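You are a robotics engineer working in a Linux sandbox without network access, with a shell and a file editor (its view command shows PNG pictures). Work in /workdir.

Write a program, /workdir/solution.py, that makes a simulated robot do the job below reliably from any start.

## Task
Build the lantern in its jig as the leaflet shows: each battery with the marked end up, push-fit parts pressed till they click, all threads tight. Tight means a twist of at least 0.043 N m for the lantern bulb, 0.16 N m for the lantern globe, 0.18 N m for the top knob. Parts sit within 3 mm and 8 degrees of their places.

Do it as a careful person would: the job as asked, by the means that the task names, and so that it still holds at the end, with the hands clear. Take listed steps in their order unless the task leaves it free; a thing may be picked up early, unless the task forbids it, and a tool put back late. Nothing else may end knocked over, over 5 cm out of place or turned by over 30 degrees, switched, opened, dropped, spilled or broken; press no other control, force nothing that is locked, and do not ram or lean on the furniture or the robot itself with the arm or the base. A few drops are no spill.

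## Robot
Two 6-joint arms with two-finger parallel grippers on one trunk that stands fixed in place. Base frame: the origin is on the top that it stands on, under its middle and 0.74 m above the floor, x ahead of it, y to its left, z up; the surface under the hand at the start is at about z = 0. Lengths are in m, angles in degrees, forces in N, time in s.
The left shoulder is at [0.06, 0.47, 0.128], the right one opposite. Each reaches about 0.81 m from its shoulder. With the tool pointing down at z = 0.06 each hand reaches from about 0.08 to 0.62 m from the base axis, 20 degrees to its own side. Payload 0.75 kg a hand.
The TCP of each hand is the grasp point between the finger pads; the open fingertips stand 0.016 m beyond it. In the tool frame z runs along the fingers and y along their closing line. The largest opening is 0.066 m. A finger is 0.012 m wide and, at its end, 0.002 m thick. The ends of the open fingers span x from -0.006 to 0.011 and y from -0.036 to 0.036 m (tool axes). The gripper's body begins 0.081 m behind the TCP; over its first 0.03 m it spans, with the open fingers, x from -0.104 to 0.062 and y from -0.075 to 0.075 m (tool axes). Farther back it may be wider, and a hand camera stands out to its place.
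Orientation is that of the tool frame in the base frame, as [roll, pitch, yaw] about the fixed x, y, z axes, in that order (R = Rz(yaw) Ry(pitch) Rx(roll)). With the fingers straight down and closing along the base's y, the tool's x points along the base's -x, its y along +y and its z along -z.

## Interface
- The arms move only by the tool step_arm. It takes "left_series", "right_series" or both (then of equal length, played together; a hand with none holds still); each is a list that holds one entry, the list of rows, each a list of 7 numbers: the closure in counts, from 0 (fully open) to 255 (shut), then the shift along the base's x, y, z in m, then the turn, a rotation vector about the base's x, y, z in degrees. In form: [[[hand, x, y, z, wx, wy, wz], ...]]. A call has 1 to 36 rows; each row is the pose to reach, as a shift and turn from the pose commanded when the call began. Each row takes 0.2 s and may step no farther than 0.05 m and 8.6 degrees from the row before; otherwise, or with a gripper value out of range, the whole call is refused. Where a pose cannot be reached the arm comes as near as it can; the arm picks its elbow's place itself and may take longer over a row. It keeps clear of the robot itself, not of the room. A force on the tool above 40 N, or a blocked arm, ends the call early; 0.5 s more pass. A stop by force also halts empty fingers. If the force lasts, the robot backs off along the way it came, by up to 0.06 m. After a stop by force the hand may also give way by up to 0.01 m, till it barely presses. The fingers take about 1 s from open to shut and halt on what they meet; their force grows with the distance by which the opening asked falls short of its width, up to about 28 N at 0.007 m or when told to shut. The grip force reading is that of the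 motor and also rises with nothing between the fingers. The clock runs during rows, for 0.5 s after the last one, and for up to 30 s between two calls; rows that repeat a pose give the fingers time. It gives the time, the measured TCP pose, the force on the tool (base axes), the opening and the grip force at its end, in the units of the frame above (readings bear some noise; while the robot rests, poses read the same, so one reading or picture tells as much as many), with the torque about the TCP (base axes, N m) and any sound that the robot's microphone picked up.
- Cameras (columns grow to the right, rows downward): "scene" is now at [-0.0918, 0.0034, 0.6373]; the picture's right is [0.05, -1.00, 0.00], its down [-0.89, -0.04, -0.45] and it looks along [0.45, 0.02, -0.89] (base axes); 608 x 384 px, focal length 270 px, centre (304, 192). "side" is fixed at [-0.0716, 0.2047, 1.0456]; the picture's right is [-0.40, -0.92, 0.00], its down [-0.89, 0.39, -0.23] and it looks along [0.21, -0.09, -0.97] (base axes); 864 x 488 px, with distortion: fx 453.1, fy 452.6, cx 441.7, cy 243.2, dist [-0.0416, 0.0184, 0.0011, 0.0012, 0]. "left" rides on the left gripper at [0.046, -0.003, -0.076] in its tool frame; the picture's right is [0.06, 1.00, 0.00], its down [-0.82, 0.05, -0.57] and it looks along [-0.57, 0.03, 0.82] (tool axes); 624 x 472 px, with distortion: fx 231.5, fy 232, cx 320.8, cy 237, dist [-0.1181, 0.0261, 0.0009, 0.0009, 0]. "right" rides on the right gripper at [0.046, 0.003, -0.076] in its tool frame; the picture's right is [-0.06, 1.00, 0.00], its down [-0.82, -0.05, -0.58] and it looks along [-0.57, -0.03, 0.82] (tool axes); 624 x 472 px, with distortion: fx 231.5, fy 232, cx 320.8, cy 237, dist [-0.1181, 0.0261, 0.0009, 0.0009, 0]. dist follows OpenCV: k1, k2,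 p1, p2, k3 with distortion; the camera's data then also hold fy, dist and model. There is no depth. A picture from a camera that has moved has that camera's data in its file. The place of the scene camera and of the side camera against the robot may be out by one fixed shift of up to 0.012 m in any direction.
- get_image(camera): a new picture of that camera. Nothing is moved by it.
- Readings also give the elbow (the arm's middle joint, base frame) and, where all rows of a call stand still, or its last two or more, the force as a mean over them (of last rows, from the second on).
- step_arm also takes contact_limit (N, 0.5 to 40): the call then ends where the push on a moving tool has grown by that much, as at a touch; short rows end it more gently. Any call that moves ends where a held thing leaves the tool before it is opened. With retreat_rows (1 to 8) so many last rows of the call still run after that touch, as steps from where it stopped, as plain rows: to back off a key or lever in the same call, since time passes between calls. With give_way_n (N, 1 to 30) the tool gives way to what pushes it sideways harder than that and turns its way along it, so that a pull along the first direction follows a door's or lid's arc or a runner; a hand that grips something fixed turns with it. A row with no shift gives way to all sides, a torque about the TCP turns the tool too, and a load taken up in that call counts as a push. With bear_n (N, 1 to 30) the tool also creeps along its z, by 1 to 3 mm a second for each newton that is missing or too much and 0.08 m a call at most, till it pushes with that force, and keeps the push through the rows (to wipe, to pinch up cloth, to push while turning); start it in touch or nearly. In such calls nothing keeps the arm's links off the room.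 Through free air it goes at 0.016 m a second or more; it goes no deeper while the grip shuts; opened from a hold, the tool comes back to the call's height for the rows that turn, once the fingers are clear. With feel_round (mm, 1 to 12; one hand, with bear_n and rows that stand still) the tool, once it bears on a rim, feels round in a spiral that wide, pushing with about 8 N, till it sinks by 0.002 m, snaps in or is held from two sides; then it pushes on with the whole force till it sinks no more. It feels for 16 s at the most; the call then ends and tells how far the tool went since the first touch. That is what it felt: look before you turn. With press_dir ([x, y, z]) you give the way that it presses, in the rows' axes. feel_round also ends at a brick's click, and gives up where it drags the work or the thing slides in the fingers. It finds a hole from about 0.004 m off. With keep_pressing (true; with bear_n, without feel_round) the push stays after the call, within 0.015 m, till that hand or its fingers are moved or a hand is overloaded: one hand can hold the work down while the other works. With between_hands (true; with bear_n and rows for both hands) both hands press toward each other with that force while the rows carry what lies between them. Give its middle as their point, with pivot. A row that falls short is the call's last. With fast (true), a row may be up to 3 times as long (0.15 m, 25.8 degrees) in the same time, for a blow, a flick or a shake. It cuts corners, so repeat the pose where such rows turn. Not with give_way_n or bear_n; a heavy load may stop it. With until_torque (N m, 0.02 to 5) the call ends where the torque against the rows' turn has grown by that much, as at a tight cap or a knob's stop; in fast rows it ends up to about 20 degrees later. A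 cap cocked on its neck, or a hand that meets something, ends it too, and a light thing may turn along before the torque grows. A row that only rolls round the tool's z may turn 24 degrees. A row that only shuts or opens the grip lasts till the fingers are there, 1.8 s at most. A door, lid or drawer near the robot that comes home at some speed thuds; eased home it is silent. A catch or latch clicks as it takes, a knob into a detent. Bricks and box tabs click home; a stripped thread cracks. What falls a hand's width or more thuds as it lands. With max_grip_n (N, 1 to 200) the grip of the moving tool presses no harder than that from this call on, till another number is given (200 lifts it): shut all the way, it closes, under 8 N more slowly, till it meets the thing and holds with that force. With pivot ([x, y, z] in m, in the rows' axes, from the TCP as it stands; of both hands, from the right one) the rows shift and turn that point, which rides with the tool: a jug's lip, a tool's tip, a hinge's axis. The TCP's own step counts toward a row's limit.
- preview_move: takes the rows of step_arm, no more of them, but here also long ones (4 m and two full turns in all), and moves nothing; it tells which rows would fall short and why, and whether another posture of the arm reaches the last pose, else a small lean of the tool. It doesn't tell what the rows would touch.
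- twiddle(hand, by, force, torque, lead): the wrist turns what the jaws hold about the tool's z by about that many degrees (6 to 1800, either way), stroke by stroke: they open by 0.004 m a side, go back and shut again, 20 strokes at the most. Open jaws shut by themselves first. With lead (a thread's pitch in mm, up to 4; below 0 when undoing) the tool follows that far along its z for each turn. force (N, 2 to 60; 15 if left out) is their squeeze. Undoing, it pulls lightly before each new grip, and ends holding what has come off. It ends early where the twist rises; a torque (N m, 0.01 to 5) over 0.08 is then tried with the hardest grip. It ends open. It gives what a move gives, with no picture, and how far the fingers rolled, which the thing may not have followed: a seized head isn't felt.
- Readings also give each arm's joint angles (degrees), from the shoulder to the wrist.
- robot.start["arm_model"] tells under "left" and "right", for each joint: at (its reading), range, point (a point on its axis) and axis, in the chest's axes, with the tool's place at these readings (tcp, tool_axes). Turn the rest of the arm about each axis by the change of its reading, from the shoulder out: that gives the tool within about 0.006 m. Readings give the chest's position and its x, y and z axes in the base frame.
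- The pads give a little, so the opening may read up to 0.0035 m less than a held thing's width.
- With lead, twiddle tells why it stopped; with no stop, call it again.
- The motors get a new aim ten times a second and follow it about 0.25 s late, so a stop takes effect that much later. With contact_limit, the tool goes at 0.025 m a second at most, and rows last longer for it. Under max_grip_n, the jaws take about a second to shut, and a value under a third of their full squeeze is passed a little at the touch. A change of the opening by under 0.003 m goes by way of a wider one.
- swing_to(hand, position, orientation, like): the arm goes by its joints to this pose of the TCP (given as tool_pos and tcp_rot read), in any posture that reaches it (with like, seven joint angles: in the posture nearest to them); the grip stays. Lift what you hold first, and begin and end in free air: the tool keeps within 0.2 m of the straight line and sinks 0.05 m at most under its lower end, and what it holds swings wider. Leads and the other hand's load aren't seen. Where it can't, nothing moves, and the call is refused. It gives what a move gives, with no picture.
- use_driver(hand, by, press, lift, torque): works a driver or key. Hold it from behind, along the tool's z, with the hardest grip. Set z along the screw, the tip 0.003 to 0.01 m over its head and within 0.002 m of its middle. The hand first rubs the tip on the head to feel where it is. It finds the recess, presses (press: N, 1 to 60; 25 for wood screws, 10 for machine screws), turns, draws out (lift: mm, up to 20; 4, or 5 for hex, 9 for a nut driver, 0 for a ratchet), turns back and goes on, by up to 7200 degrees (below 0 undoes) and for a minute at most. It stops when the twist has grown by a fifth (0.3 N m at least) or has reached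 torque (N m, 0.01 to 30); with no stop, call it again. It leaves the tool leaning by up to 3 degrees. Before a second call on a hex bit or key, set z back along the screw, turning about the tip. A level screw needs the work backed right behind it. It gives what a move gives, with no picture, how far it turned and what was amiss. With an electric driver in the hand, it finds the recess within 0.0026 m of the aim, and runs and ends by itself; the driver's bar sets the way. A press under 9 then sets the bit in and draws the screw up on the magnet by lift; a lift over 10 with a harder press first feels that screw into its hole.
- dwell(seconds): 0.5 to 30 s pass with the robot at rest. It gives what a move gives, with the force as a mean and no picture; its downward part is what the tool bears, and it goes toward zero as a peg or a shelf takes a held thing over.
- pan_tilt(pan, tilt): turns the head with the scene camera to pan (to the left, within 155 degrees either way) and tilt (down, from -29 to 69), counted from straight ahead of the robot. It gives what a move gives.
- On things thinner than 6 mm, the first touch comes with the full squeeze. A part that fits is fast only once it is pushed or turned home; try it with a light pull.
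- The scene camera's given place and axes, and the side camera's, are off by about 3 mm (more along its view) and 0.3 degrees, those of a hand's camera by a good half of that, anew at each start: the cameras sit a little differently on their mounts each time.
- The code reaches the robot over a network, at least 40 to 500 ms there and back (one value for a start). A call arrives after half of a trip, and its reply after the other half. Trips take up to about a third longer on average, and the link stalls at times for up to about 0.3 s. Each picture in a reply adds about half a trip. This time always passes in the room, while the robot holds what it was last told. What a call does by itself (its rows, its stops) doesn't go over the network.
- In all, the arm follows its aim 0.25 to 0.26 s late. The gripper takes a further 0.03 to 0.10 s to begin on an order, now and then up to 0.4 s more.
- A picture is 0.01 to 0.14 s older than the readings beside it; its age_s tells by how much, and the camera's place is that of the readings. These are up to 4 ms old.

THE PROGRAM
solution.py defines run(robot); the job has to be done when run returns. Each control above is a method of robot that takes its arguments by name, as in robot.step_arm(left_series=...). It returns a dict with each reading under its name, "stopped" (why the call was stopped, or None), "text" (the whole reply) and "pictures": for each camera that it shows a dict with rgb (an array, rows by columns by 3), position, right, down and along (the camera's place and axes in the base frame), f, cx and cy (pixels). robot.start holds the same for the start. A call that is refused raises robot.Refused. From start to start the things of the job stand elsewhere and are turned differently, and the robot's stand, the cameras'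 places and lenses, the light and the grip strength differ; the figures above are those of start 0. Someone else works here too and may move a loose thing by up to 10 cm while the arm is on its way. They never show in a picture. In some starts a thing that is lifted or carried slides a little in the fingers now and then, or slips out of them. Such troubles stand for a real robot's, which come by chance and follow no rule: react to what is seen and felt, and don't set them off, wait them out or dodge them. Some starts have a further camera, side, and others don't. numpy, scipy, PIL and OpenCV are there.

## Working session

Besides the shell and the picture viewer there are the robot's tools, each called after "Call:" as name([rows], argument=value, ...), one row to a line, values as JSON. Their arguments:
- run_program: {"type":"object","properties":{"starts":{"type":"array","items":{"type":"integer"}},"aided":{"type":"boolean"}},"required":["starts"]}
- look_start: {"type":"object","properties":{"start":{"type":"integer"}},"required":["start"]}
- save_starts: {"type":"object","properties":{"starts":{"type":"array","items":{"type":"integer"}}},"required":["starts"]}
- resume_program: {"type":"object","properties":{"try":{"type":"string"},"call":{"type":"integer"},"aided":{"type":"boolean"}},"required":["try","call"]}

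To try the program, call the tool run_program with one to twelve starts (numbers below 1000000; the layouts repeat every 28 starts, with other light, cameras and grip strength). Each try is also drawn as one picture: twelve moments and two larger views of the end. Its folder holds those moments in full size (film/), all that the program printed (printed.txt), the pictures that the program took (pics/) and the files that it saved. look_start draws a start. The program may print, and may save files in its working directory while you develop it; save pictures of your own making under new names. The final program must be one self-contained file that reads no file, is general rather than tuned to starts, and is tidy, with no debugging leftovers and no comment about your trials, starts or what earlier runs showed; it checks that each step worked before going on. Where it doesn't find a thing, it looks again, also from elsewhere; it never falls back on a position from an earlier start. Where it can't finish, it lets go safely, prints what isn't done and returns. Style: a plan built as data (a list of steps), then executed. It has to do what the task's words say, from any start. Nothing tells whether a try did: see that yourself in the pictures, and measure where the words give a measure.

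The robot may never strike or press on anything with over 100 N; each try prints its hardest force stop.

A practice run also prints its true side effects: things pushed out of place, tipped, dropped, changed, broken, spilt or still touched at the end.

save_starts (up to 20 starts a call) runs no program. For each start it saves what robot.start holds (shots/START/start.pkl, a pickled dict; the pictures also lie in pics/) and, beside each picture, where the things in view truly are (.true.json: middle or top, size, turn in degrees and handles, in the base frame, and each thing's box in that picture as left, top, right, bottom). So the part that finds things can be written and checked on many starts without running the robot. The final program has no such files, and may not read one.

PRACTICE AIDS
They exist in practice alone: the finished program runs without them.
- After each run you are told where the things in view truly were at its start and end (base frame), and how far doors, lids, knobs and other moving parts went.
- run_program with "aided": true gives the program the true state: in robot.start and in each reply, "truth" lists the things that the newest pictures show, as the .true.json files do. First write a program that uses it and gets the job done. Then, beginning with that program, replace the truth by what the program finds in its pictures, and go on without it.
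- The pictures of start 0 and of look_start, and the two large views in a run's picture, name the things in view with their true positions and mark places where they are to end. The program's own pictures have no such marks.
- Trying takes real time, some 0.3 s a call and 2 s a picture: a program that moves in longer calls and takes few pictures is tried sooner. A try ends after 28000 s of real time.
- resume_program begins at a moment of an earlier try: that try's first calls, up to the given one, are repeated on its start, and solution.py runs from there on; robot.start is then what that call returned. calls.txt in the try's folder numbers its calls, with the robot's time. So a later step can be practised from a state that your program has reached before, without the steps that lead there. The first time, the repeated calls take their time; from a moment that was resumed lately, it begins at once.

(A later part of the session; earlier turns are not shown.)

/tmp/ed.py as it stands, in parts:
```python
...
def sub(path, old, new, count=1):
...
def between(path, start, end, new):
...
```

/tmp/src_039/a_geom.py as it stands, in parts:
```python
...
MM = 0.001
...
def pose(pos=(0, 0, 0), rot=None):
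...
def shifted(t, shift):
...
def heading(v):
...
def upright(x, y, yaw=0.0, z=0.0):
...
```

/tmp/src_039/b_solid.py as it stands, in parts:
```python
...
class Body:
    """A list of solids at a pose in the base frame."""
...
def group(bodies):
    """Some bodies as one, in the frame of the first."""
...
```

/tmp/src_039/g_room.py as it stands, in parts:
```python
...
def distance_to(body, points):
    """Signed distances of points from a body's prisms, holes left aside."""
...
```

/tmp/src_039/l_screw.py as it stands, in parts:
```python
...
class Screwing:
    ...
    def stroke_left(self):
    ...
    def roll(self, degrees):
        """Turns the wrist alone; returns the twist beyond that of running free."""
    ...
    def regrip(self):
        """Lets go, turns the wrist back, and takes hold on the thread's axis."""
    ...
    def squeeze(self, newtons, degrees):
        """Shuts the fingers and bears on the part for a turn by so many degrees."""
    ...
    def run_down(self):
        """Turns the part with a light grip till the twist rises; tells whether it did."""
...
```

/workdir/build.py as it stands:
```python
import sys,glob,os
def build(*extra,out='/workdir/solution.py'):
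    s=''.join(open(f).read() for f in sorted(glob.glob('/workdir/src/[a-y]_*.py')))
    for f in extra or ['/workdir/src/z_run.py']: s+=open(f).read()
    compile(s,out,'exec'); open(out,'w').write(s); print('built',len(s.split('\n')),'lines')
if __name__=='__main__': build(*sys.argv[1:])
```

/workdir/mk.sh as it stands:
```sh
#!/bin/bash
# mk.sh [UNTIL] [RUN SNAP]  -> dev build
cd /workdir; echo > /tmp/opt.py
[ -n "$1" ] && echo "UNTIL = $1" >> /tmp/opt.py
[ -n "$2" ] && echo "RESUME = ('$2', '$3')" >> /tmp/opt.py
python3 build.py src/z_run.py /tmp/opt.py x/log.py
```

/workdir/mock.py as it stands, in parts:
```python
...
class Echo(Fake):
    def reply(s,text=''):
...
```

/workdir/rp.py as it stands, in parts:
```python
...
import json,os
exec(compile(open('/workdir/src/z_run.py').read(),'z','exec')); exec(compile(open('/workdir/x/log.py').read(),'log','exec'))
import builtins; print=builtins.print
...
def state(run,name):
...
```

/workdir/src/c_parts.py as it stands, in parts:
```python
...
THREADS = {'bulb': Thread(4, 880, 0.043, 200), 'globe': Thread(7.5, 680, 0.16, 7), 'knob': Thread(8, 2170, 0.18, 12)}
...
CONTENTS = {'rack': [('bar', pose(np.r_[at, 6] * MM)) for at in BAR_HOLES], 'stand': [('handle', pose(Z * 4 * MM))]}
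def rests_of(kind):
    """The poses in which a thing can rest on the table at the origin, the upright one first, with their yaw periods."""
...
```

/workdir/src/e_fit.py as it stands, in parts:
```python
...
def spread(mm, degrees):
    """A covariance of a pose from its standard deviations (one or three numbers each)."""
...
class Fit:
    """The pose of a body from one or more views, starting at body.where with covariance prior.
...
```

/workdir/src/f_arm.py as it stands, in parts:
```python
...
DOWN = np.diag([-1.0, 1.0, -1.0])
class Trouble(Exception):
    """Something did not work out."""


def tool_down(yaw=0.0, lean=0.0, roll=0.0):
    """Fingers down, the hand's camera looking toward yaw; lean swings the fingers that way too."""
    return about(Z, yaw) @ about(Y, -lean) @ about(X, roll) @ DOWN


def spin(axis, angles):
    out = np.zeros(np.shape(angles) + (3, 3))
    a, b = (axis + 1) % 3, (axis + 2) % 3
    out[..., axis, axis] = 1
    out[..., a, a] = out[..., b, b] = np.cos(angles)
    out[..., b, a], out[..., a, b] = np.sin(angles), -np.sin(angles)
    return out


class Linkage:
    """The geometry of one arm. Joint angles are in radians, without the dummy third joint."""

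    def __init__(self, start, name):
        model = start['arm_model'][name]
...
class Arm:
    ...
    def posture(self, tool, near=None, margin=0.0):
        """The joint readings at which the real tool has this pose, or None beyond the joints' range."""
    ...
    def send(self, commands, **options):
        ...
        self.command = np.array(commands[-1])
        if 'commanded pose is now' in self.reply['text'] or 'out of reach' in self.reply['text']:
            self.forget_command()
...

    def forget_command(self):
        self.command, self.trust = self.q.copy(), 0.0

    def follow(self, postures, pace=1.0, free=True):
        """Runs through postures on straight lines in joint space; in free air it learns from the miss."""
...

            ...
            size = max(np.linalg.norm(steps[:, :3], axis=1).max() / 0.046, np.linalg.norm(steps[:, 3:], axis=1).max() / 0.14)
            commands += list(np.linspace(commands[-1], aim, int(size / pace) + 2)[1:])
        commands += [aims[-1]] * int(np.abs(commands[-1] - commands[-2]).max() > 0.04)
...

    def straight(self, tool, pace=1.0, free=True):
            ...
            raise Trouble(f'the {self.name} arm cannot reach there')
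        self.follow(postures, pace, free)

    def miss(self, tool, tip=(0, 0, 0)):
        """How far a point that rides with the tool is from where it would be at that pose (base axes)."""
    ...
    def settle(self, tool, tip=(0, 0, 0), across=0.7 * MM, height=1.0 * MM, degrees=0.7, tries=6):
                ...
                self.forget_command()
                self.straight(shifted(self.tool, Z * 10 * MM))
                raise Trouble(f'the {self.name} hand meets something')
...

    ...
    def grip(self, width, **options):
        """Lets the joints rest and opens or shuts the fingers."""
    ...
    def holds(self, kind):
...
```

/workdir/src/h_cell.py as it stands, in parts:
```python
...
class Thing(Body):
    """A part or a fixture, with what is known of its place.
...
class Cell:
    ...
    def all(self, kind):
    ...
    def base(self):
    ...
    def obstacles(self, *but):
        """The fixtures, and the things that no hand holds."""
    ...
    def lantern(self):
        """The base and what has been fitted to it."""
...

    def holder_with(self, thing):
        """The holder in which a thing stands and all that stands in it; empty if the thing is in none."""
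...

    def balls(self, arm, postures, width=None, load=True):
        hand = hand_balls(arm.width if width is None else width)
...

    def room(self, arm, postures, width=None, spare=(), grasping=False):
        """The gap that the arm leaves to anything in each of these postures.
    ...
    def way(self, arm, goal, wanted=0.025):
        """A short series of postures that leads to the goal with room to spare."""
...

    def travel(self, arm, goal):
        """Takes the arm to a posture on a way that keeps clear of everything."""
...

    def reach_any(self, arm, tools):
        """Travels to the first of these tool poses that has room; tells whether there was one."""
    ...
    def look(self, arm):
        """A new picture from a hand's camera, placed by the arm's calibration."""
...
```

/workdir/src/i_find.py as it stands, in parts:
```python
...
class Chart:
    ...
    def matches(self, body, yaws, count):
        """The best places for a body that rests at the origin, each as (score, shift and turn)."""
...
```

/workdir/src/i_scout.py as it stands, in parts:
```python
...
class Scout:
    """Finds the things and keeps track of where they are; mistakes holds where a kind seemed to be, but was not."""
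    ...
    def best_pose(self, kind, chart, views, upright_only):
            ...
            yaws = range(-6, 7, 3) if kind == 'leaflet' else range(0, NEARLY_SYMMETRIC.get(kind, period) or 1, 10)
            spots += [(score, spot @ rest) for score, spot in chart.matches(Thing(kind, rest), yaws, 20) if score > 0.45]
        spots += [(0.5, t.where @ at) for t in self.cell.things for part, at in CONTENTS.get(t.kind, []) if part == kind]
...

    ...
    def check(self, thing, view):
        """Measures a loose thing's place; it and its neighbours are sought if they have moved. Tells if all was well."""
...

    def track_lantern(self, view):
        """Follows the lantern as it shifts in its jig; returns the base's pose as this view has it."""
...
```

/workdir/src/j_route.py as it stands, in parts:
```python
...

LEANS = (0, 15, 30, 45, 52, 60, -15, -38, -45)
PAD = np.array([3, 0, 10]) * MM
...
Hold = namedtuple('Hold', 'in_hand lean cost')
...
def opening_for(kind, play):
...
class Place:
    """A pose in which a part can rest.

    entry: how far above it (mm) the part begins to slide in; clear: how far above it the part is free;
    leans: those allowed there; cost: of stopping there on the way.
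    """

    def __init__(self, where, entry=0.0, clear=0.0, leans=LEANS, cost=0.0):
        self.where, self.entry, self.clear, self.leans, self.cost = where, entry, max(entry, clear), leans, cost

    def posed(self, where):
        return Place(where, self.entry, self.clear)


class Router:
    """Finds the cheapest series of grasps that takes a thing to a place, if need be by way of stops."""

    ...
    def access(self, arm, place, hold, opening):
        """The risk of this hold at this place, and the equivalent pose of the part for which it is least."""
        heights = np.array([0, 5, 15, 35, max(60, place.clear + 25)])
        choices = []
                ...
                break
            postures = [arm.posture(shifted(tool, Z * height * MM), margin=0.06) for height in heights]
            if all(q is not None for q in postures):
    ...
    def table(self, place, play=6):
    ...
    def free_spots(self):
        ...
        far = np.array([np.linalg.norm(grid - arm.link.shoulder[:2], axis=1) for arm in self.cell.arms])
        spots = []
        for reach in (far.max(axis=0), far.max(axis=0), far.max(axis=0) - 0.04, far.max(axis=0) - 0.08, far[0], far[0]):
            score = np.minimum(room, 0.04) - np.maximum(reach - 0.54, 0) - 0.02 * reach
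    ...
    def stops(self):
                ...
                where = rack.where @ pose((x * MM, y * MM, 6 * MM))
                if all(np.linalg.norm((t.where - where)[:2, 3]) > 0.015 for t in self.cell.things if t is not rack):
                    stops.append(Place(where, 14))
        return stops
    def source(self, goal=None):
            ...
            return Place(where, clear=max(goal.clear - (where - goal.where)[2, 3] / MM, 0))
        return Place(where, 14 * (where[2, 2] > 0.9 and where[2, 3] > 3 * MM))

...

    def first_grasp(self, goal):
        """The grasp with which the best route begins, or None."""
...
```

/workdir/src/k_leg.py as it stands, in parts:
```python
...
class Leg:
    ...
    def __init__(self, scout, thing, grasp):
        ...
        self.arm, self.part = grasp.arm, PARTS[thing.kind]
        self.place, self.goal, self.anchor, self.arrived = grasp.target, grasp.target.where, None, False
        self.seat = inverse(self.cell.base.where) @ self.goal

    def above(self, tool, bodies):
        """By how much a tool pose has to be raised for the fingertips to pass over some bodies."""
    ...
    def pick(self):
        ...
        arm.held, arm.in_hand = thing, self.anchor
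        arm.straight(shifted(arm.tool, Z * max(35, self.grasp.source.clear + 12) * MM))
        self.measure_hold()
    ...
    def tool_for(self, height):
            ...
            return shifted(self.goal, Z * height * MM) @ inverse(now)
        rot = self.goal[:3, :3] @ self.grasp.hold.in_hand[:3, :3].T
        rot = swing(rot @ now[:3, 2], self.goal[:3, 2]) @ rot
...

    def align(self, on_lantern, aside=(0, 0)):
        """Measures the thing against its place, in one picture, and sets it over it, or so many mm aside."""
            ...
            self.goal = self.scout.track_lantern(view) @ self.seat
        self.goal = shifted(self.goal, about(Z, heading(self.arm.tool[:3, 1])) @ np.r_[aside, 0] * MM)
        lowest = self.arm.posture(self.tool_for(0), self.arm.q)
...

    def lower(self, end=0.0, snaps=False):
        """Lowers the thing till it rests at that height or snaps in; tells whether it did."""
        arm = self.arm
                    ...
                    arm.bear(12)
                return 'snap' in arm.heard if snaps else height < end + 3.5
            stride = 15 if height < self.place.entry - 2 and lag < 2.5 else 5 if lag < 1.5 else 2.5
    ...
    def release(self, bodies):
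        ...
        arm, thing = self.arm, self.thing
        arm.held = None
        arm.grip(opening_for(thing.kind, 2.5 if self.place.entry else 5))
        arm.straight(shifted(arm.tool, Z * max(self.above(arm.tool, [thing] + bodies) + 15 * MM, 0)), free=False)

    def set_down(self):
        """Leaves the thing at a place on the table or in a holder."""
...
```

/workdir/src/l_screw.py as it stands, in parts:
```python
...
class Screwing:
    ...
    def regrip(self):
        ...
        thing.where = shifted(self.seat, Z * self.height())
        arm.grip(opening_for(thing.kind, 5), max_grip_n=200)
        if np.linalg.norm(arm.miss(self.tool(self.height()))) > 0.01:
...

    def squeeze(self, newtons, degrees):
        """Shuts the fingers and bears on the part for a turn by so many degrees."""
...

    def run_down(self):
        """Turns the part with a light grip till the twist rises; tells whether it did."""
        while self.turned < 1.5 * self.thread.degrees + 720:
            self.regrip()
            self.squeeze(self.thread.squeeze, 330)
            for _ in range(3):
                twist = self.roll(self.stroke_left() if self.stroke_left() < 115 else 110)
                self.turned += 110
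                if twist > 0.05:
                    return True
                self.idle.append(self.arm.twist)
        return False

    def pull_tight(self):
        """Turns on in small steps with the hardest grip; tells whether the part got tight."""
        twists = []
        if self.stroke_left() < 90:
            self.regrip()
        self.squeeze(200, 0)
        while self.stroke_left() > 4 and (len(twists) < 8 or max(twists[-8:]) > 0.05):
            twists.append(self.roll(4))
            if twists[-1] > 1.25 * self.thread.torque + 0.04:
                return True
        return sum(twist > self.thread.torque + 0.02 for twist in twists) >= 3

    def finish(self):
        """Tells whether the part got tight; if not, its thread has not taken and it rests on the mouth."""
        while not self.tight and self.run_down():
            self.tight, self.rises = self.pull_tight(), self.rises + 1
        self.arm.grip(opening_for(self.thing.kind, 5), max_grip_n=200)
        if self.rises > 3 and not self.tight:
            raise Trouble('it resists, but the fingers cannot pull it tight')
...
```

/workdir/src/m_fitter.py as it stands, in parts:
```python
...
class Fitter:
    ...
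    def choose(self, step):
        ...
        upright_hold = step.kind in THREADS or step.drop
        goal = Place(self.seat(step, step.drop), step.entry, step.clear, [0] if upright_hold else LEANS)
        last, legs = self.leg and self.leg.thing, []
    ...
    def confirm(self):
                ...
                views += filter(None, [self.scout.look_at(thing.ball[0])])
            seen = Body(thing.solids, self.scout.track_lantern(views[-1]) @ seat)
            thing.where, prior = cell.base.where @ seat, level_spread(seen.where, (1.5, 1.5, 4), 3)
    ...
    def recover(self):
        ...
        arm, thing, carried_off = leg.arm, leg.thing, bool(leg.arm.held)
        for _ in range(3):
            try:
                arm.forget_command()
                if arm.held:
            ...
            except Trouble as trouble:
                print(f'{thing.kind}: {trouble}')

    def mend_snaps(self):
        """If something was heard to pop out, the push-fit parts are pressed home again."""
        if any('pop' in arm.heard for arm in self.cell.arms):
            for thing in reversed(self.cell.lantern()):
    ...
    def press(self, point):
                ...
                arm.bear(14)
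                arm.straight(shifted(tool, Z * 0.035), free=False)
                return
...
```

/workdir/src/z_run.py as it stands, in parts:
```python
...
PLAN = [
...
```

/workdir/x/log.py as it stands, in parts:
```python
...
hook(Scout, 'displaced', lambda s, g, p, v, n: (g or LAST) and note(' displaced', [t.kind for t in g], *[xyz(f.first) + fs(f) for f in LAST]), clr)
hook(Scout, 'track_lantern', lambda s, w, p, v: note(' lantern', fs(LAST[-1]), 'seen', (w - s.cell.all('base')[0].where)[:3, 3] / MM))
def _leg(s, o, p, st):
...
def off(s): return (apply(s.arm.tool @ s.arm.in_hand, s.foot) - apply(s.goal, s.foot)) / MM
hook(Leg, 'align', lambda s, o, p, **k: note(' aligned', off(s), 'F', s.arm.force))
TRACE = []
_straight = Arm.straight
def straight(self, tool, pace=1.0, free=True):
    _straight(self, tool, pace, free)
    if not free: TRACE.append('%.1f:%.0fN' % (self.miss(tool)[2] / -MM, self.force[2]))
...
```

View /workdir/shots/4/pics/000_scene.png

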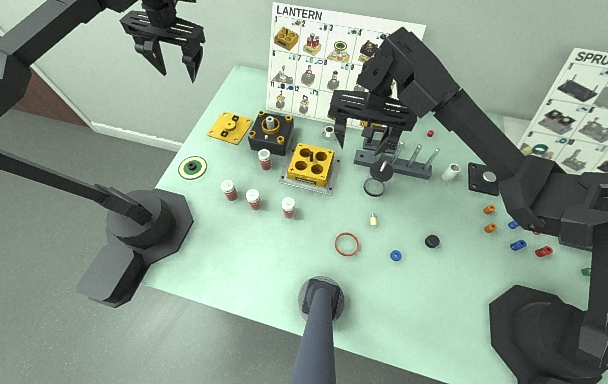

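```bash
cd /workdir && cat > e41.py <<'E'
from ed import *
# --- arm
sub('f_arm.py','''    """Something did not work out."""

''','''    """Something did not work out."""


class Short(Trouble):
    """A move fell short of its aim."""


class Slip(Trouble):
    """What the hand held has left its place in it."""


def insisting(move):
    """Lets a move that falls short begin anew, from where the arm has got to."""
    def repeated(*args, **options):
        for _ in range(2):
            with suppress(Short):
                return move(*args, **options)
        return move(*args, **options)
    return repeated

''')
between('f_arm.py',"        if 'commanded pose is now' in self.reply['text']","    def forget_command",'''        text, stopped = self.reply['text'], self.reply['stopped']
        if 'commanded pose is now' in text or 'out of reach' in text:
            self.forget_command()
            self.wariness += 3 * MM * ("robot's body" in text)
            if 'left the tool' in text:
                raise Slip(f'the {self.name} hand lost its hold')
            if 'bear_n' not in options:
                raise Trouble(f'the {self.name} arm was {stopped}') if stopped else Short(f'the {self.name} arm fell short')

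''')
sub('f_arm.py','''    def straight(self, tool, pace=1.0, free=True):''','''    @insisting
    def straight(self, tool, free=True):''')
sub('f_arm.py','''        self.follow(postures, pace, free)
''','''        self.follow(postures, free)

    def lift(self, height, free=True):
        """Raises the tool by so much, or as far as the arm reaches."""
        for share in (1, 0.8, 0.6, 0.4, 0.2):
            tool = shifted(self.tool, Z * height * share)
            if self.posture(tool, self.q) is not None:
                return self.straight(tool, free)
''')
sub('f_arm.py','def follow(self, postures, pace=1.0, free=True):','def follow(self, postures, free=True):')
sub('f_arm.py','int(size / pace) + 2','int(size) + 2')
sub('f_arm.py','self.straight(shifted(self.tool, Z * 10 * MM))','self.lift(10 * MM)')
sub('x/log.py','''def straight(self, tool, pace=1.0, free=True):
    _straight(self, tool, pace, free)''','''def straight(self, tool, free=True):
    _straight(self, tool, free)''')
sub('h_cell.py','''    def travel(self, arm, goal):''','''    @insisting
    def travel(self, arm, goal):''')
# --- finder
sub('i_scout.py','''            spots += [(score, spot @ rest) for score, spot in chart.matches(Thing(kind, rest), yaws, 20) if score > 0.45]''',
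'''            matches = chart.matches(Thing(kind, rest), yaws, 20)
            spots += [(score, spot @ rest) for score, spot in matches if score > (0.25 if kind == 'leaflet' else 0.45)]''')
# --- router
sub('j_route.py','LEANS = (0, 15, 30, 45, 52, 60, -15, -38, -45)','LEANS = (0, 15, 30, 45, 52, 60, 90, -15, -38, -45)')
between('j_route.py','    entry: how far above it (mm)','class Router','''    entry: how far above it (mm) the part begins to slide in; clear: how far above it the part is free;
    host: the thing that takes the part in; leans: those allowed there; cost: of stopping there on the way.
    """

    def __init__(self, where, entry=0.0, clear=0.0, host=None, leans=LEANS, cost=0.0):
        self.where, self.entry, self.clear = where, entry, max(entry, clear)
        self.host, self.leans, self.cost = host, leans, cost

    def posed(self, where):
        return Place(where, self.entry, self.clear, self.host)


''')
sub('j_route.py','max(60, place.clear + 25)','max(45, place.clear + 25)')
sub('j_route.py','''        spots = []
''','''        room[far.min(axis=0) < 0.27], spots = -1, []
''')
sub('j_route.py','''                if all(np.linalg.norm((t.where - where)[:2, 3]) > 0.015 for t in self.cell.things if t is not rack):
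                    stops.append(Place(where, 14))''','''                if all(np.linalg.norm((t.where - where)[:2, 3]) > 0.015 for t in self.cell.obstacles(rack)):
                    stops.append(Place(where, 14, host=rack, cost=0.8))''')
sub('j_route.py','''        return Place(where, 14 * (where[2, 2] > 0.9 and where[2, 3] > 3 * MM))''','''        holder = self.cell.holder_with(self.thing)
        return Place(where, 14, host=holder[0]) if holder else Place(where)''')
sub('j_route.py','''    def first_grasp(self, goal):''','''    def refuge(self, arm, places):
        """The best of some places to leave the thing at as it lies in a hand, or None."""
        hold = Hold(arm.in_hand, 0, 0)
        offers = [(*self.access(arm, place, hold, opening_for(self.thing.kind, 3)), place) for place in places]
        risk, where, place = min(offers, key=lambda offer: offer[0] + offer[2].cost, default=(np.inf, None, None))
        return place.posed(where) if np.isfinite(risk) else None

    def first_grasp(self, goal):''')
# --- leg
between('k_leg.py','        self.place, self.goal, self.anchor, self.arrived','    def above(','''        self.anchor, self.arrived, self.tried = None, False, []
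        self.head_for(grasp.target, grasp.hold.in_hand)

    def head_for(self, place, in_hand):
        """Makes a place the goal, to be reached with the thing lying about so in the hand."""
        self.place, self.goal, self.planned = place, place.where, in_hand
        self.seat = inverse(place.host.where) @ place.where if place.host else None

''')
sub('k_leg.py','rot = self.goal[:3, :3] @ self.grasp.hold.in_hand[:3, :3].T','rot = self.goal[:3, :3] @ self.planned[:3, :3].T')
sub('k_leg.py','arm.straight(shifted(arm.tool, Z * max(35, self.grasp.source.clear + 12) * MM))','arm.lift(max(35, self.grasp.source.clear + 12) * MM)')
between('k_leg.py','    def align(self','        self.goal = shifted(self.goal, about','''    def align(self, aside):
        """Measures the thing against its place, in one picture, and sets it over it, or so many mm aside."""
        view, host = self.measure_hold(), self.place.host
        if host:
            view.hands.append(Body(self.thing.solids, self.arm.tool @ self.arm.in_hand))
            self.goal = self.scout.track(host, view) @ self.seat
''')
sub('k_leg.py','arm.straight(shifted(arm.tool, Z * max(self.above(arm.tool, [thing] + bodies) + 15 * MM, 0)), free=False)',
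 'arm.lift(max(self.above(arm.tool, [thing] + bodies) + 15 * MM, 0), free=False)')
between('k_leg.py','    def set_down(self):',None,'''    def insert(self, end=0.0, snaps=False, leeway=3.5):
        """Takes the thing to its place; where it sticks, it is lifted, measured anew and tried a little aside."""
        self.tried.append(self.goal[:3, 3])
        self.carry()
        for aside in TRIES if self.place.host else TRIES[:1]:
            self.align(aside)
            if self.lower(end, snaps, leeway):
                return
            self.arm.straight(self.tool_for(self.place.entry + 8))
        raise Trouble(f'the {self.thing.kind} meets something on its way down')

    def set_down(self):
        """Leaves the thing at a place on the table or in a holder."""
        self.insert(leeway=8)
        self.thing.where = self.goal
        self.release([])
        self.scout.check(self.thing, self.cell.look(self.arm))

    def withdraw(self):
        """Lifts the thing out of the place that it is in."""
        at = self.arm.tool @ self.arm.in_hand
        for place in (self.place, self.grasp.source):
            offset = (at - place.where)[:3, 3] / MM
            if np.linalg.norm(offset[:2]) < 30 and offset[2] < place.clear + 8:
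                return self.arm.lift((place.clear + 12 - offset[2]) * MM)

    def put_back(self):
        """Leaves the thing where it was taken from, or else at a stop; tells whether there was a place for it."""
        router = Router(self.cell, self.thing)
        self.withdraw()
        for places in ([self.grasp.source.posed(self.thing.where)], router.stops()):
            untried = [place for place in places if all(np.linalg.norm(place.where[:3, 3] - at) > 0.01 for at in self.tried)]
            place = router.refuge(self.arm, untried)
            if place:
                self.head_for(place, self.arm.in_hand)
                self.set_down()
                return True
        return False

    def lower_to_table(self):
        """Brings the thing, however it lies in the hand, to just above a free spot."""
        arm, spots = self.arm, [np.r_[spot, 0.18] for spot in Router(self.cell, self.thing).free_spots()]
        self.withdraw()
        if not self.cell.reach_any(arm, [pose(spot, tool_down(heading(spot - arm.link.shoulder))) for spot in spots]):
            raise Trouble(f'there is no free spot for the {self.thing.kind}')
        centres, radii = self.cell.balls(arm, arm.q)
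        arm.straight(shifted(arm.tool, -Z * (centres[0, :, 2] - radii).min()))
''')
sub('k_leg.py','def lower(self, end=0.0, snaps=False):','def lower(self, end, snaps, leeway):')
sub('k_leg.py','height < end + 3.5','height < end + leeway')
sub('k_leg.py','"""Lowers the thing till it rests at that height or snaps in; tells whether it did."""','"""Lowers the thing till it snaps in, or rests at that height or a little higher; tells whether it did."""')
sub('x/log.py',"lambda s, o, p, **k: note(' aligned'","lambda s, o, p, *a, **k: note(' aligned'")
# --- scout: tracking a host
between('i_scout.py','    def track_lantern(self, view):',None,'''    def track(self, host, view):
        """Follows the lantern as it shifts in its jig, or a holder on the table; returns its pose as this view has it."""
        cell = self.cell
        if host is cell.base:
            members, prior = cell.lantern(), spread((0.6, 0.6, 0.1), (0.05, 0.05, 0.4))
        else:
            members, prior = cell.filled(host), spread((2, 2, 0.1), (0.05, 0.05, 1))
        fit = Fit(group(members), [view], prior, cell.obstacles(*members))
        if fit.count < 40 or fit.agreement < 0.4:
            return host.where
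        move = fit.where @ inverse(host.where)
        for member in members:
            member.where = move @ member.where
        return fit.seen_at[0]
''')
between('h_cell.py','    def holder_with(self, thing):','    def balls(','''    def filled(self, holder):
        """A holder and what stands in it."""
        parts = [t for t in self.obstacles() if t in self.things and t.kind in PARTS]
        return [holder] + [t for t in parts if distance_to(holder, t.where[:3, 3]) < 2 * MM and t.where[2, 2] > 0.9]

    def holder_with(self, thing):
        """The holder in which a thing stands and all that stands in it; empty if the thing is in none."""
        groups = [self.filled(holder) for holder in self.things if holder.kind in CONTENTS]
        return next((members for members in groups if thing in members), [])

''')
sub('m_fitter.py','self.scout.track_lantern(views[-1])','self.scout.track(cell.base, views[-1])')
sub('x/log.py',"""hook(Scout, 'track_lantern', lambda s, w, p, v: note(' lantern', fs(LAST[-1]), 'seen', (w - s.cell.all('base')[0].where)[:3, 3] / MM))""",
 """hook(Scout, 'track', lambda s, w, p, h, v: note(' ' + h.kind, fs(LAST[-1]), 'seen', (w - h.where)[:3, 3] / MM))
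hook(Leg, 'head_for', lambda s, w, p, pl, ih: s.tried and note('REFUGE', xyz(pl.where)))
hook(Leg, 'lower_to_table', lambda s, w, p: note('LAID DOWN'))""")
sub('m_fitter.py','step.entry, step.clear, [0] if upright_hold else LEANS)','step.entry, step.clear, self.cell.base, [0] if upright_hold else LEANS)')
between('m_fitter.py','        for _ in range(3):\n            try:\n                arm.forget_command()','                arm.held = None\n','''        for attempt in range(5):
            try:
                arm.forget_command()
                if arm.held:
                    arm.grip(0)
                if arm.held and arm.holds(thing.kind):
                    thing.failures[arm, leg.grasp.number] += 1
                    if attempt < 3 and leg.put_back():
                        return
                    leg.lower_to_table()
''')
sub('m_fitter.py','''                print(f'{thing.kind}: {trouble}')

    def mend''','''                print(f'{thing.kind}: {trouble}')
        if arm.held:
            raise Trouble(f'the {thing.kind} cannot be put down')

    def mend''')
sub('m_fitter.py','arm.straight(shifted(tool, Z * 0.035), free=False)','arm.lift(0.035, free=False)')
# --- screwing
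between('l_screw.py','        arm.grip(opening_for(thing.kind, 5), max_grip_n=200)','    def squeeze','''        arm.grip(opening_for(thing.kind, 8), max_grip_n=200)
        if np.linalg.norm(arm.miss(self.tool(self.height()))) > 0.01:
            rise = (self.part.top - self.part.tips + 12) * MM
            place = self.tool(self.height() + rise)[:3, 3]
            self.cell.travel(arm, arm.posture(pose(place, tool_down(heading(place - arm.link.shoulder)))))
            arm.settle(self.tool(self.height() + rise - 8 * MM))
        arm.settle(self.tool(self.height() + 0.5 * MM), across=2 * MM, height=4 * MM, degrees=2)
        self.roll(self.stroke_left() - 330)
        arm.settle(self.tool(self.height() + 0.5 * MM), across=0.6 * MM)

''')
between('l_screw.py','    def run_down(self):','    def finish(self)','''    def run_down(self):
        """Turns the part with a light grip till the twist rises or the fingers slide round it; tells whether they did."""
        while self.turned < 1.5 * self.thread.degrees + 720:
            self.regrip()
            self.squeeze(self.thread.squeeze, 330)
            for _ in range(3):
                self.turned += 110
                try:
                    twist = self.roll(self.stroke_left() if self.stroke_left() < 115 else 110)
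                except Slip:
                    self.regrip()
                    return True
                if twist > 0.05:
                    return True
                self.idle.append(self.arm.twist)
        return False

    def pull_tight(self):
        """Turns on in small steps with the hardest grip; tells whether the part got tight."""
        twists = []
        if self.stroke_left() < 90:
            self.regrip()
        self.squeeze(200, 0)
        with suppress(Slip):
            while self.stroke_left() > 4 and (len(twists) < 8 or max(twists[-8:]) > 0.05):
                twists.append(self.roll(4))
                if twists[-1] > 1.25 * self.thread.torque + 0.04:
                    return True
        return sum(twist > self.thread.torque + 0.02 for twist in twists) >= 3

''')
sub('l_screw.py','self.arm.grip(opening_for(self.thing.kind, 5), max_grip_n=200)','self.arm.grip(opening_for(self.thing.kind, 8), max_grip_n=200)')
E
python3 e41.py; head -20 src/a_geom.py; cat mock.py; grep -n "track_lantern\|pace" src/*.py x/log.py *.py | head
```

```text
import re
from collections import Counter, namedtuple
from copy import copy
from functools import cached_property
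from itertools import product

import cv2
import numpy as np
from numpy.linalg import inv as inverse
from scipy.sparse.csgraph import shortest_path
from scipy.spatial import ConvexHull
from scipy.spatial.distance import cdist
from scipy.spatial.transform import Rotation

MM = 0.001
X, Y, Z = np.eye(3)


# ---------------------------------------------------------------- poses

"""control-flow test: kinematic echo robot, vision stubbed"""
from rp import *
run,st=sys.argv[1],int(sys.argv[2]); F=state(run,'step%02d'%st); cell=F.cell
class Echo(Fake):
    def reply(s,text=''):
        r={'text':text,'stopped':None}
        for a in cell.arms:
            t=a.link.tool(a.q); r.update({a.name+'_tool_pos':t[:3,3],a.name+'_tcp_rot':Rotation.from_matrix(t[:3,:3]).as_euler('xyz',degrees=True),a.name+'_joint angles':np.insert(np.degrees(a.q),2,0),a.name+'_grip_width':a.width,a.name+'_ft_force':[0,0,0],a.name+'_moment':[0,0,.04+(.5 if F.screwing and F.screwing.turned>F.screwing.thread.degrees else 0)]})
        return r
    def step_arm(s,**k):
        s.n+=1; text=''
        for a in cell.arms:
            if a.name+'_series' in k:
                q=a.command; t0=a.link.tool(q)
                for row in np.array(k[a.name+'_series'][0]): q=a.link.joints(pose(t0[:3,3]+row[1:4],turn(np.radians(row[4:]))@t0[:3,:3]),q)
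                if q is not None:
                    a.q=a.q+np.sign(q-a.q)*np.maximum(np.abs(q-a.q)-a.friction(q),0)
                    if F.screwing: a.q[5]=q[5]=a.q[5] 
                a.width=max(.066*(1-row[0]/255),(PARTS[F.leg.thing.kind].width-1)*MM if F.leg else 0)
                if a.held and F.leg.grasp.last and F.leg.height()<2 and np.linalg.norm(off(F.leg))<8: text='heard: snap'
        return s.reply(text)
    def get_image(s,camera):
        a=getattr(cell,camera); p=dict(PIC); w=a.link.tool(a.q)@a.mount; p.update(position=w[:3,3],right=w[:3,0],down=w[:3,1],along=w[:3,2]); s.n+=1
        return dict(pictures={camera:p})
PIC=picture(run,looks(run)[0]); PIC['rgb']=PIC['rgb']*0; r=DEV['robot']=Echo(); cell.robot=r
for a in cell.arms: a.robot=r
Sighting.agreement=lambda s,w:.9; Scout.displaced=lambda *a:[]; Scout.sighted=lambda s,*a,**k:True
for i in range(st,int(sys.argv[3])):
    if PLAN[i].bulky: F.make_room(PLAN[i:])
    F.carry_out(PLAN[i])
F.stand_clear()
src/d_view.py:56:        """Evenly spaced pixels and their rays."""
src/f_arm.py:172:        """Runs through postures on straight lines in joint space; in free air it learns from the miss."""
src/f_arm.py:181:            tools = self.link.tool(np.linspace(commands[-1], aim, 11))
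src/f_arm.py:184:            commands += list(np.linspace(commands[-1], aim, int(size) + 2)[1:])
src/g_room.py:7:PALM = np.array([(46, 0, -80, 16)] + [(x, y, -96, 16) for x in np.linspace(-89, 47, 8) for y in np.linspace(-60, 60, 7)]
src/g_room.py:23:    fore = wrist[:, None] + (elbow - wrist)[:, None] * np.linspace(0, 1, 9)[:, None]
src/g_room.py:24:    upper = elbow[:, None] + (link.shoulder - elbow)[:, None] * np.linspace(0.15, 0.45, 3)[:, None]
src/g_room.py:25:    radii = np.r_[hand[:, 3], np.linspace(0.04, 0.055, 9), np.full(3, 0.05)]
src/g_room.py:61:        spans = [np.linspace(-1, 1, int(np.ceil(h / radius * 1.2)) if h > radius else 1) * max(h - radius, 0) for h in half]
src/h_cell.py:17:    """Both arms, the cameras and the things on the table; unsure holds the spaces in which anything may stand."""
```

```bash
cd /workdir && python3 - <<'E'
from ed import *
sub('a_geom.py','from copy import copy\n','from contextlib import suppress\nfrom copy import copy\n')
E
cat geo0.py | head -12; ./mk.sh; cat > t27.py <<'E'
from rp import *
import glob
B=[]
for s in range(28):
    f=glob.glob(f'/workdir/shots/{s}/pics/*scene.true.json')[0]; d=json.load(open(f)); d=d['things'] if isinstance(d,dict) else d
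    b=[t for t in d if t['name'].startswith('lantern') and ('base' in t['name'] or 'tub' in t['name'])]
    if s==0: print([t['name'] for t in d]); print(d[0])
    if b: B.append(np.array(b[0].get('middle',b[0].get('top')))[:2]*1000)
B=np.array(B); print(len(B),B.min(0),B.max(0)); print(B.round().tolist())
E
python3 t27.py | cut -c1-900
```

```text
import sys,pickle,copy,time
import glob
for f in sorted(glob.glob('/workdir/src/[a-y]_*.py')): exec(compile(open(f).read(),f,'exec'))
np.set_printoptions(precision=2,suppress=True,linewidth=200)
def tool_pose(r,h): return pose(r[h+'_tool_pos'],Rotation.from_euler('xyz',r[h+'_tcp_rot'],degrees=True).as_matrix())
def fingers(w):
    out=[]
    for s in (-1,1):
        h=w*500
        out.append(Hull([(x,s*(h+y),z) for x,y,z in [(-6.5,-.3,16.5),(11.5,-.3,16.5),(-6.5,3,16.5),(11.5,3,16.5),(-22,-.3,-45),(17,-.3,-45),(-22,26,-45),(17,26,-45)]],'finger'))
    return out
def draw(view,items,scale=3,box=None,flip=True):
built 2519 lines
['large battery', 'large battery', 'large battery', 'large battery', 'contact disc', 'reflector cone', 'diffuser tube', 'globe gasket', 'lantern hood', 'sealing washer', 'battery cover', 'switch button', 'lantern bulb', 'lantern globe', 'guard bar', 'guard bar']
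{'name': 'large battery', 'centre': [0.203, -0.061, 0.031], 'size': [0.033, 0.033, 0.061], 'yaw': 83.0, 'tilt': 0, 'foot_top_z': [0.0, 0.061], 'box': [327, 191, 343, 213]}Traceback (most recent call last):
  File "/workdir/t27.py", line 9, in <module>
    B=np.array(B); print(len(B),B.min(0),B.max(0)); print(B.round().tolist())
                                ~~~~~^^^
    return umr_minimum(a, axis, None, out, keepdims, initial, where)
ValueError: zero-size array to reduction operation minimum which has no identity
```

```bash
cd /workdir && grep -h " errors" runs/0{38,39,40}_start*/log.txt | sed 's/.*) \[/[/' | tr '\n' ';'; cat > t27.py <<'E'
from rp import *
import glob
# base place per layout from the cover's final truth is not stored: use scene finder
for run,st in (('040_start21',18),('040_start12',18)):
  for bx,by in ((349,111),(360,100),(370,95),(290,130)):
    F=state(run,'step%02d'%st); c=F.cell; mv=pose((np.array([bx*MM,by*MM,0])-c.base.where[:3,3])*(1,1,0))
    c.things=[c.base]+c.all('leaflet')
    for t in c.things: t.where=mv@t.where
    out=[]
    for i,step in enumerate(PLAN):
        up=step.kind in THREADS or step.drop
        goal=Place(F.seat(step,step.drop),step.entry,step.clear,c.base,[0] if up else LEANS)
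        t=Thing(step.kind,upright(.2,-.1)); R=Router(c,t); tab=R.table(goal,2.5)
        out.append('%s:%s'%(step.kind[:3],'/'.join(str(sum(a is arm for a,_ in tab)) for arm in c.arms)))
        t.where=F.seat(step); t.fitted=True; c.things.append(t)
    print(bx,by,' '.join(out))
E
python3 t27.py | cut -c1-900
```

```text
[298. 113.  -0.] t0 y0;[349. 118.   0.] t0 y0;[344. 165.  -0.] t0 y0;[299. 112.   0.] t0 y-0;[349. 118.  -0.] t0 y0;[293. 116.  -1.] t0 y1;[343. 119.  -0.] t0 y0;[345. 116.  -1.] t0 y0;[303. 115.  -0.] t0 y-0;[339. 116.  -1.] t0 y1;[345. 115.   0.] t0 y-0;[338. 114.  -0.] t0 y0;[345. 121.  -0.] t0 y0;[342. 113.   1.] t0 y-0;[341. 116.  -0.] t0 y-0;[344. 115.   0.] t0 y-0;[345. 114.   0.] t0 y0;[343. 113.  -0.] t0 y-0;[343. 123.  -1.] t0 y1;[342. 117.   0.] t0 y1;[339. 117.  -1.] t0 y1;[338. 114.  -0.] t0 y0;[345. 121.  -0.] t0 y0;[342. 114.   1.] t0 y-0;[342. 116.  -0.] t0 y-0;[296. 117.  -0.] t0 y1;[349. 111.   0.] t0 y-1;[343. 122.  -1.] t0 y1;[345. 116.  -1.] t0 y0;349 111 bat:9/5 bat:9/6 bat:9/0 bat:9/8 dis:9/6 cov:77/15 con:1/0 but:13/10 bul:1/0 tub:9/5 gas:9/5 glo:1/0 bar:13/10 bar:13/7 bar:12/10 bar:13/0 hoo:9/4 was:9/5 kno:1/0 han:8/1
360 100 bat:9/6 bat:9/6 bat:9/0 bat:9/8 dis:9/6 cov:73/16 con:1/0 but:13/10 bul:1/0 tub:9/5 gas:9/5 glo:0/0 bar:13/10 bar:13/8 bar:12/10 bar:13/0 hoo:9/4 was:9/5 kno:0/0 han:8/2
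370 95 bat:9/6 bat:9/6 bat:9/0 bat:9/8 dis:9/6 cov:73/14 con:1/0 but:13/10 bul:1/0 tub:9/5 gas:9/5 glo:0/0 bar:13/10 bar:13/8 bar:12/10 bar:13/0 hoo:8/4 was:8/5 kno:0/0 han:7/1
290 130 bat:9/6 bat:9/6 bat:9/0 bat:9/8 dis:9/6 cov:76/20 con:1/0 but:13/10 bul:1/0 tub:9/5 gas:9/5 glo:1/0 bar:13/10 bar:13/8 bar:13/10 bar:13/0 hoo:9/5 was:9/5 kno:1/0 han:8/2
349 111 bat:9/5 bat:9/6 bat:9/0 bat:9/8 dis:9/6 cov:76/14 con:1/0 but:13/10 bul:1/0 tub:9/5 gas:9/5 glo:1/0 bar:13/10 bar:13/7 bar:12/9 bar:13/0 hoo:9/4 was:9/5 kno:1/0 han:8/1
360 100 bat:9/6 bat:9/6 bat:9/0 bat:9/8 dis:9/6 cov:73/15 con:1/0 but:13/10 bul:1/0 tub:9/5 gas:9/5 glo:1/0 bar:13/10 bar:13/9 bar:12/10 bar:13/0 hoo:9/4 was:9/5 kno:1/0 han:8/1
370 95 bat:9/6 bat:9/6 bat:9/0 bat:9/8 dis:9/6 cov:71/15 con:1/0 but:13/10 bul:1/0 tub:9/5 gas:9/5 glo:0/0 bar:13/10 bar:13/9 bar:12/10 bar:13/0 hoo:9/4 was:9/5 kno:0/0 han:8/1
290 130 bat:9/6 bat:9/6 bat:9/0 bat:9/8 dis:9/6 cov:80/19 con:1/0 but:13/10 bul:1/0 tub:9/5 gas:9/5 glo:1/0 bar:13/10 bar:13/9 bar:13/10 bar:13/0 hoo:9/4 was:9/4 kno:1/0 han:9/2
```

```bash
cd /workdir && grep " errors" runs/0{38,39}_start*/log.txt | sed 's/\/log.txt.*) \[/ [/; s/runs.//' | tr '\n' ';'; python3 - <<'E'
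from ed import *
sub('j_route.py','arm.posture(shifted(tool, Z * height * MM), margin=0.06) for','arm.posture(shifted(tool, Z * height * MM), margin=0.06 * (height < 30)) for')
E
./mk.sh; python3 t27.py | cut -c1-900 | head -3; timeout 550 python3 mock.py 040_start14 0 20 2>&1 | grep -v "hold\|aligned\| base \|confirm\|lower True" | cut -c1-150 | tail -70
```

```text
038_start1 [298. 113.  -0.] t0 y0;038_start10 [349. 118.   0.] t0 y0;038_start11 [344. 165.  -0.] t0 y0;038_start3 [299. 112.   0.] t0 y-0;038_start5 [349. 118.  -0.] t0 y0;038_start6 [293. 116.  -1.] t0 y1;038_start7 [343. 119.  -0.] t0 y0;038_start8 [345. 116.  -1.] t0 y0;039_start0 [303. 115.  -0.] t0 y-0;039_start12 [339. 116.  -1.] t0 y1;039_start13 [345. 115.   0.] t0 y-0;039_start14 [338. 114.  -0.] t0 y0;039_start15 [345. 121.  -0.] t0 y0;039_start16 [342. 113.   1.] t0 y-0;039_start17 [341. 116.  -0.] t0 y-0;039_start18 [344. 115.   0.] t0 y-0;039_start19 [345. 114.   0.] t0 y0;039_start2 [343. 113.  -0.] t0 y-0;039_start4 [343. 123.  -1.] t0 y1;039_start9 [342. 117.   0.] t0 y1;built 2519 lines
349 111 bat:9/5 bat:9/6 bat:9/0 bat:9/8 dis:9/6 cov:80/15 con:1/0 but:13/10 bul:1/0 tub:9/5 gas:9/5 glo:1/0 bar:13/10 bar:13/7 bar:12/10 bar:13/0 hoo:9/4 was:9/5 kno:1/0 han:8/2
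360 100 bat:9/6 bat:9/6 bat:9/0 bat:9/8 dis:9/6 cov:77/16 con:1/0 but:13/10 bul:1/0 tub:9/5 gas:9/5 glo:1/0 bar:13/10 bar:13/8 bar:12/10 bar:13/0 hoo:9/4 was:9/5 kno:1/0 han:8/2
370 95 bat:9/6 bat:9/6 bat:9/0 bat:9/8 dis:9/6 cov:75/17 con:1/0 but:13/10 bul:1/0 tub:9/5 gas:9/5 glo:0/0 bar:13/10 bar:13/9 bar:12/10 bar:13/0 hoo:9/4 was:9/5 kno:0/0 han:8/2
   0 == STEP 0 battery clock 0 real 0 cpu 1
  21 == STEP 1 battery clock 0 real 4 cpu 5
  42 == STEP 2 battery clock 0 real 7 cpu 7
  79 == STEP 3 battery clock 0 real 27 cpu 28
 117 == STEP 4 disc clock 0 real 36 cpu 37
 136 WAY OUT None cpu 9
 136 == STEP 5 cover clock 0 real 46 cpu 47
 155 == STEP 6 cone clock 0 real 47 cpu 47
 190 == STEP 7 button clock 0 real 55 cpu 56
 209 == STEP 8 bulb clock 0 real 57 cpu 58
 263  screw 942.8228920395147 True idle 0.040 173:-0.00 110:-0.00 110:-0.00 110:0.00 110:0.00 110:0.00 110:0.00 110:0.50
 265  screw 942.8228920395147 True idle 0.040 4:0.50
 268 == STEP 9 tube clock 0 real 64 cpu 65
 289 == STEP 10 gasket clock 0 real 65 cpu 66
 310 WAY OUT None cpu 3
 310 == STEP 11 globe clock 0 real 70 cpu 71
 360  screw 722.8206840339303 True idle 0.040 173:-0.00 110:-0.00 110:-0.00 110:0.00 110:0.00 110:0.50
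 362  screw 722.8206840339303 True idle 0.040 4:0.50
 365 == STEP 12 bar clock 0 real 74 cpu 75
 382 == STEP 13 bar clock 0 real 77 cpu 78
 399 == STEP 14 bar clock 0 real 79 cpu 80
 417 == STEP 15 bar clock 0 real 80 cpu 81
 436 == STEP 16 hood clock 0 real 85 cpu 86
 457 == STEP 17 washer clock 0 real 86 cpu 87
 476 == STEP 18 knob clock 0 real 88 cpu 89
 559  screw 2262.817424194371 True idle 0.040 173:-0.00 110:-0.00 110:-0.00 110:0.00 110:0.00 110:0.00 110:0.00 110:0.00 110:0.00 110:0.00 110:0.00 11
 561  screw 2262.817424194371 True idle 0.040 4:0.50
 564 == STEP 19 handle clock 0 real 98 cpu 99
```

```bash
cd /workdir && sed '/^for i in range(st/,$d' mock.py > /tmp/m2.py && cat >> /tmp/m2.py <<'E'
faults=[int(x) for x in sys.argv[4].split(',')]; cnt=[0]; _al=Leg.align
def al(s,aside):
    cnt[0]+=1
    if cnt[0] in faults: raise Trouble('injected')
    return _al(s,aside)
Leg.align=al
def fa(s,things,near,*a,**k):
    note('FIND stub')
    for t in things: t.where=upright(*t.where[:2,3])@rests_of(t.kind)[-1][0]
Scout.find_again=fa
for i in range(st,int(sys.argv[3])):
    F.carry_out(PLAN[i])
F.stand_clear()
E
cp /tmp/m2.py mock2.py; (timeout 280 python3 mock2.py 040_start16 15 16 1,2,3 2>&1 | grep -v "hold\|aligned\| base \|confirm\|lower True" | cut -c1-150 | tail -30) & (timeout 280 python3 mock2.py 040_start14 1 2 1,2,3,4 2>&1 | grep -v "aligned\| base \|confirm\|lower True\| hold \[" | cut -c1-150 | tail -30 > /tmp/o2); wait; cat /tmp/o2
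```

```text
   0 == STEP 15 bar clock 0 real 0 cpu 1
bar: injected
  11 REFUGE [ 403. -196.    7.] t0 y-44
bar: injected
  14 REFUGE [140. 262.   6.] t90 y-90
bar: injected
  16 REFUGE [160. 112.   6.] t90 y-90
  35  rack [0. 0. 0.][0. 0. 0.] a0.90/45 seen [-0. -0.  0.]
   0 == STEP 1 battery clock 0 real 0 cpu 1
   0 LEG battery left hold 0 lean 0 cost 1.5 [201. 125.  -0.] t0 y-70 -> SEAT cpu 2
battery: injected
  11 REFUGE [201. 125.  -0.] t0 y-70
battery: injected
  14 REFUGE [160.  20.   0.] t0 y-75
battery: injected
  16 REFUGE [190.  60.   0.] t0 y-75
battery: injected
  21 LAID DOWN
  23 FIND stub
  23 LEG battery right hold 6 lean 90 cost 5.5 [158.  63.  16.] t90 y0 -> [ 141. -150.   16.] t90 y180 cpu 10
  40 LEG battery right hold 3 lean 45 cost 2.4 [ 141. -150.   16.] t90 y180 -> SEAT cpu 1
```

```bash
cd /workdir && ./mk.sh
```

```text
built 2519 lines
```

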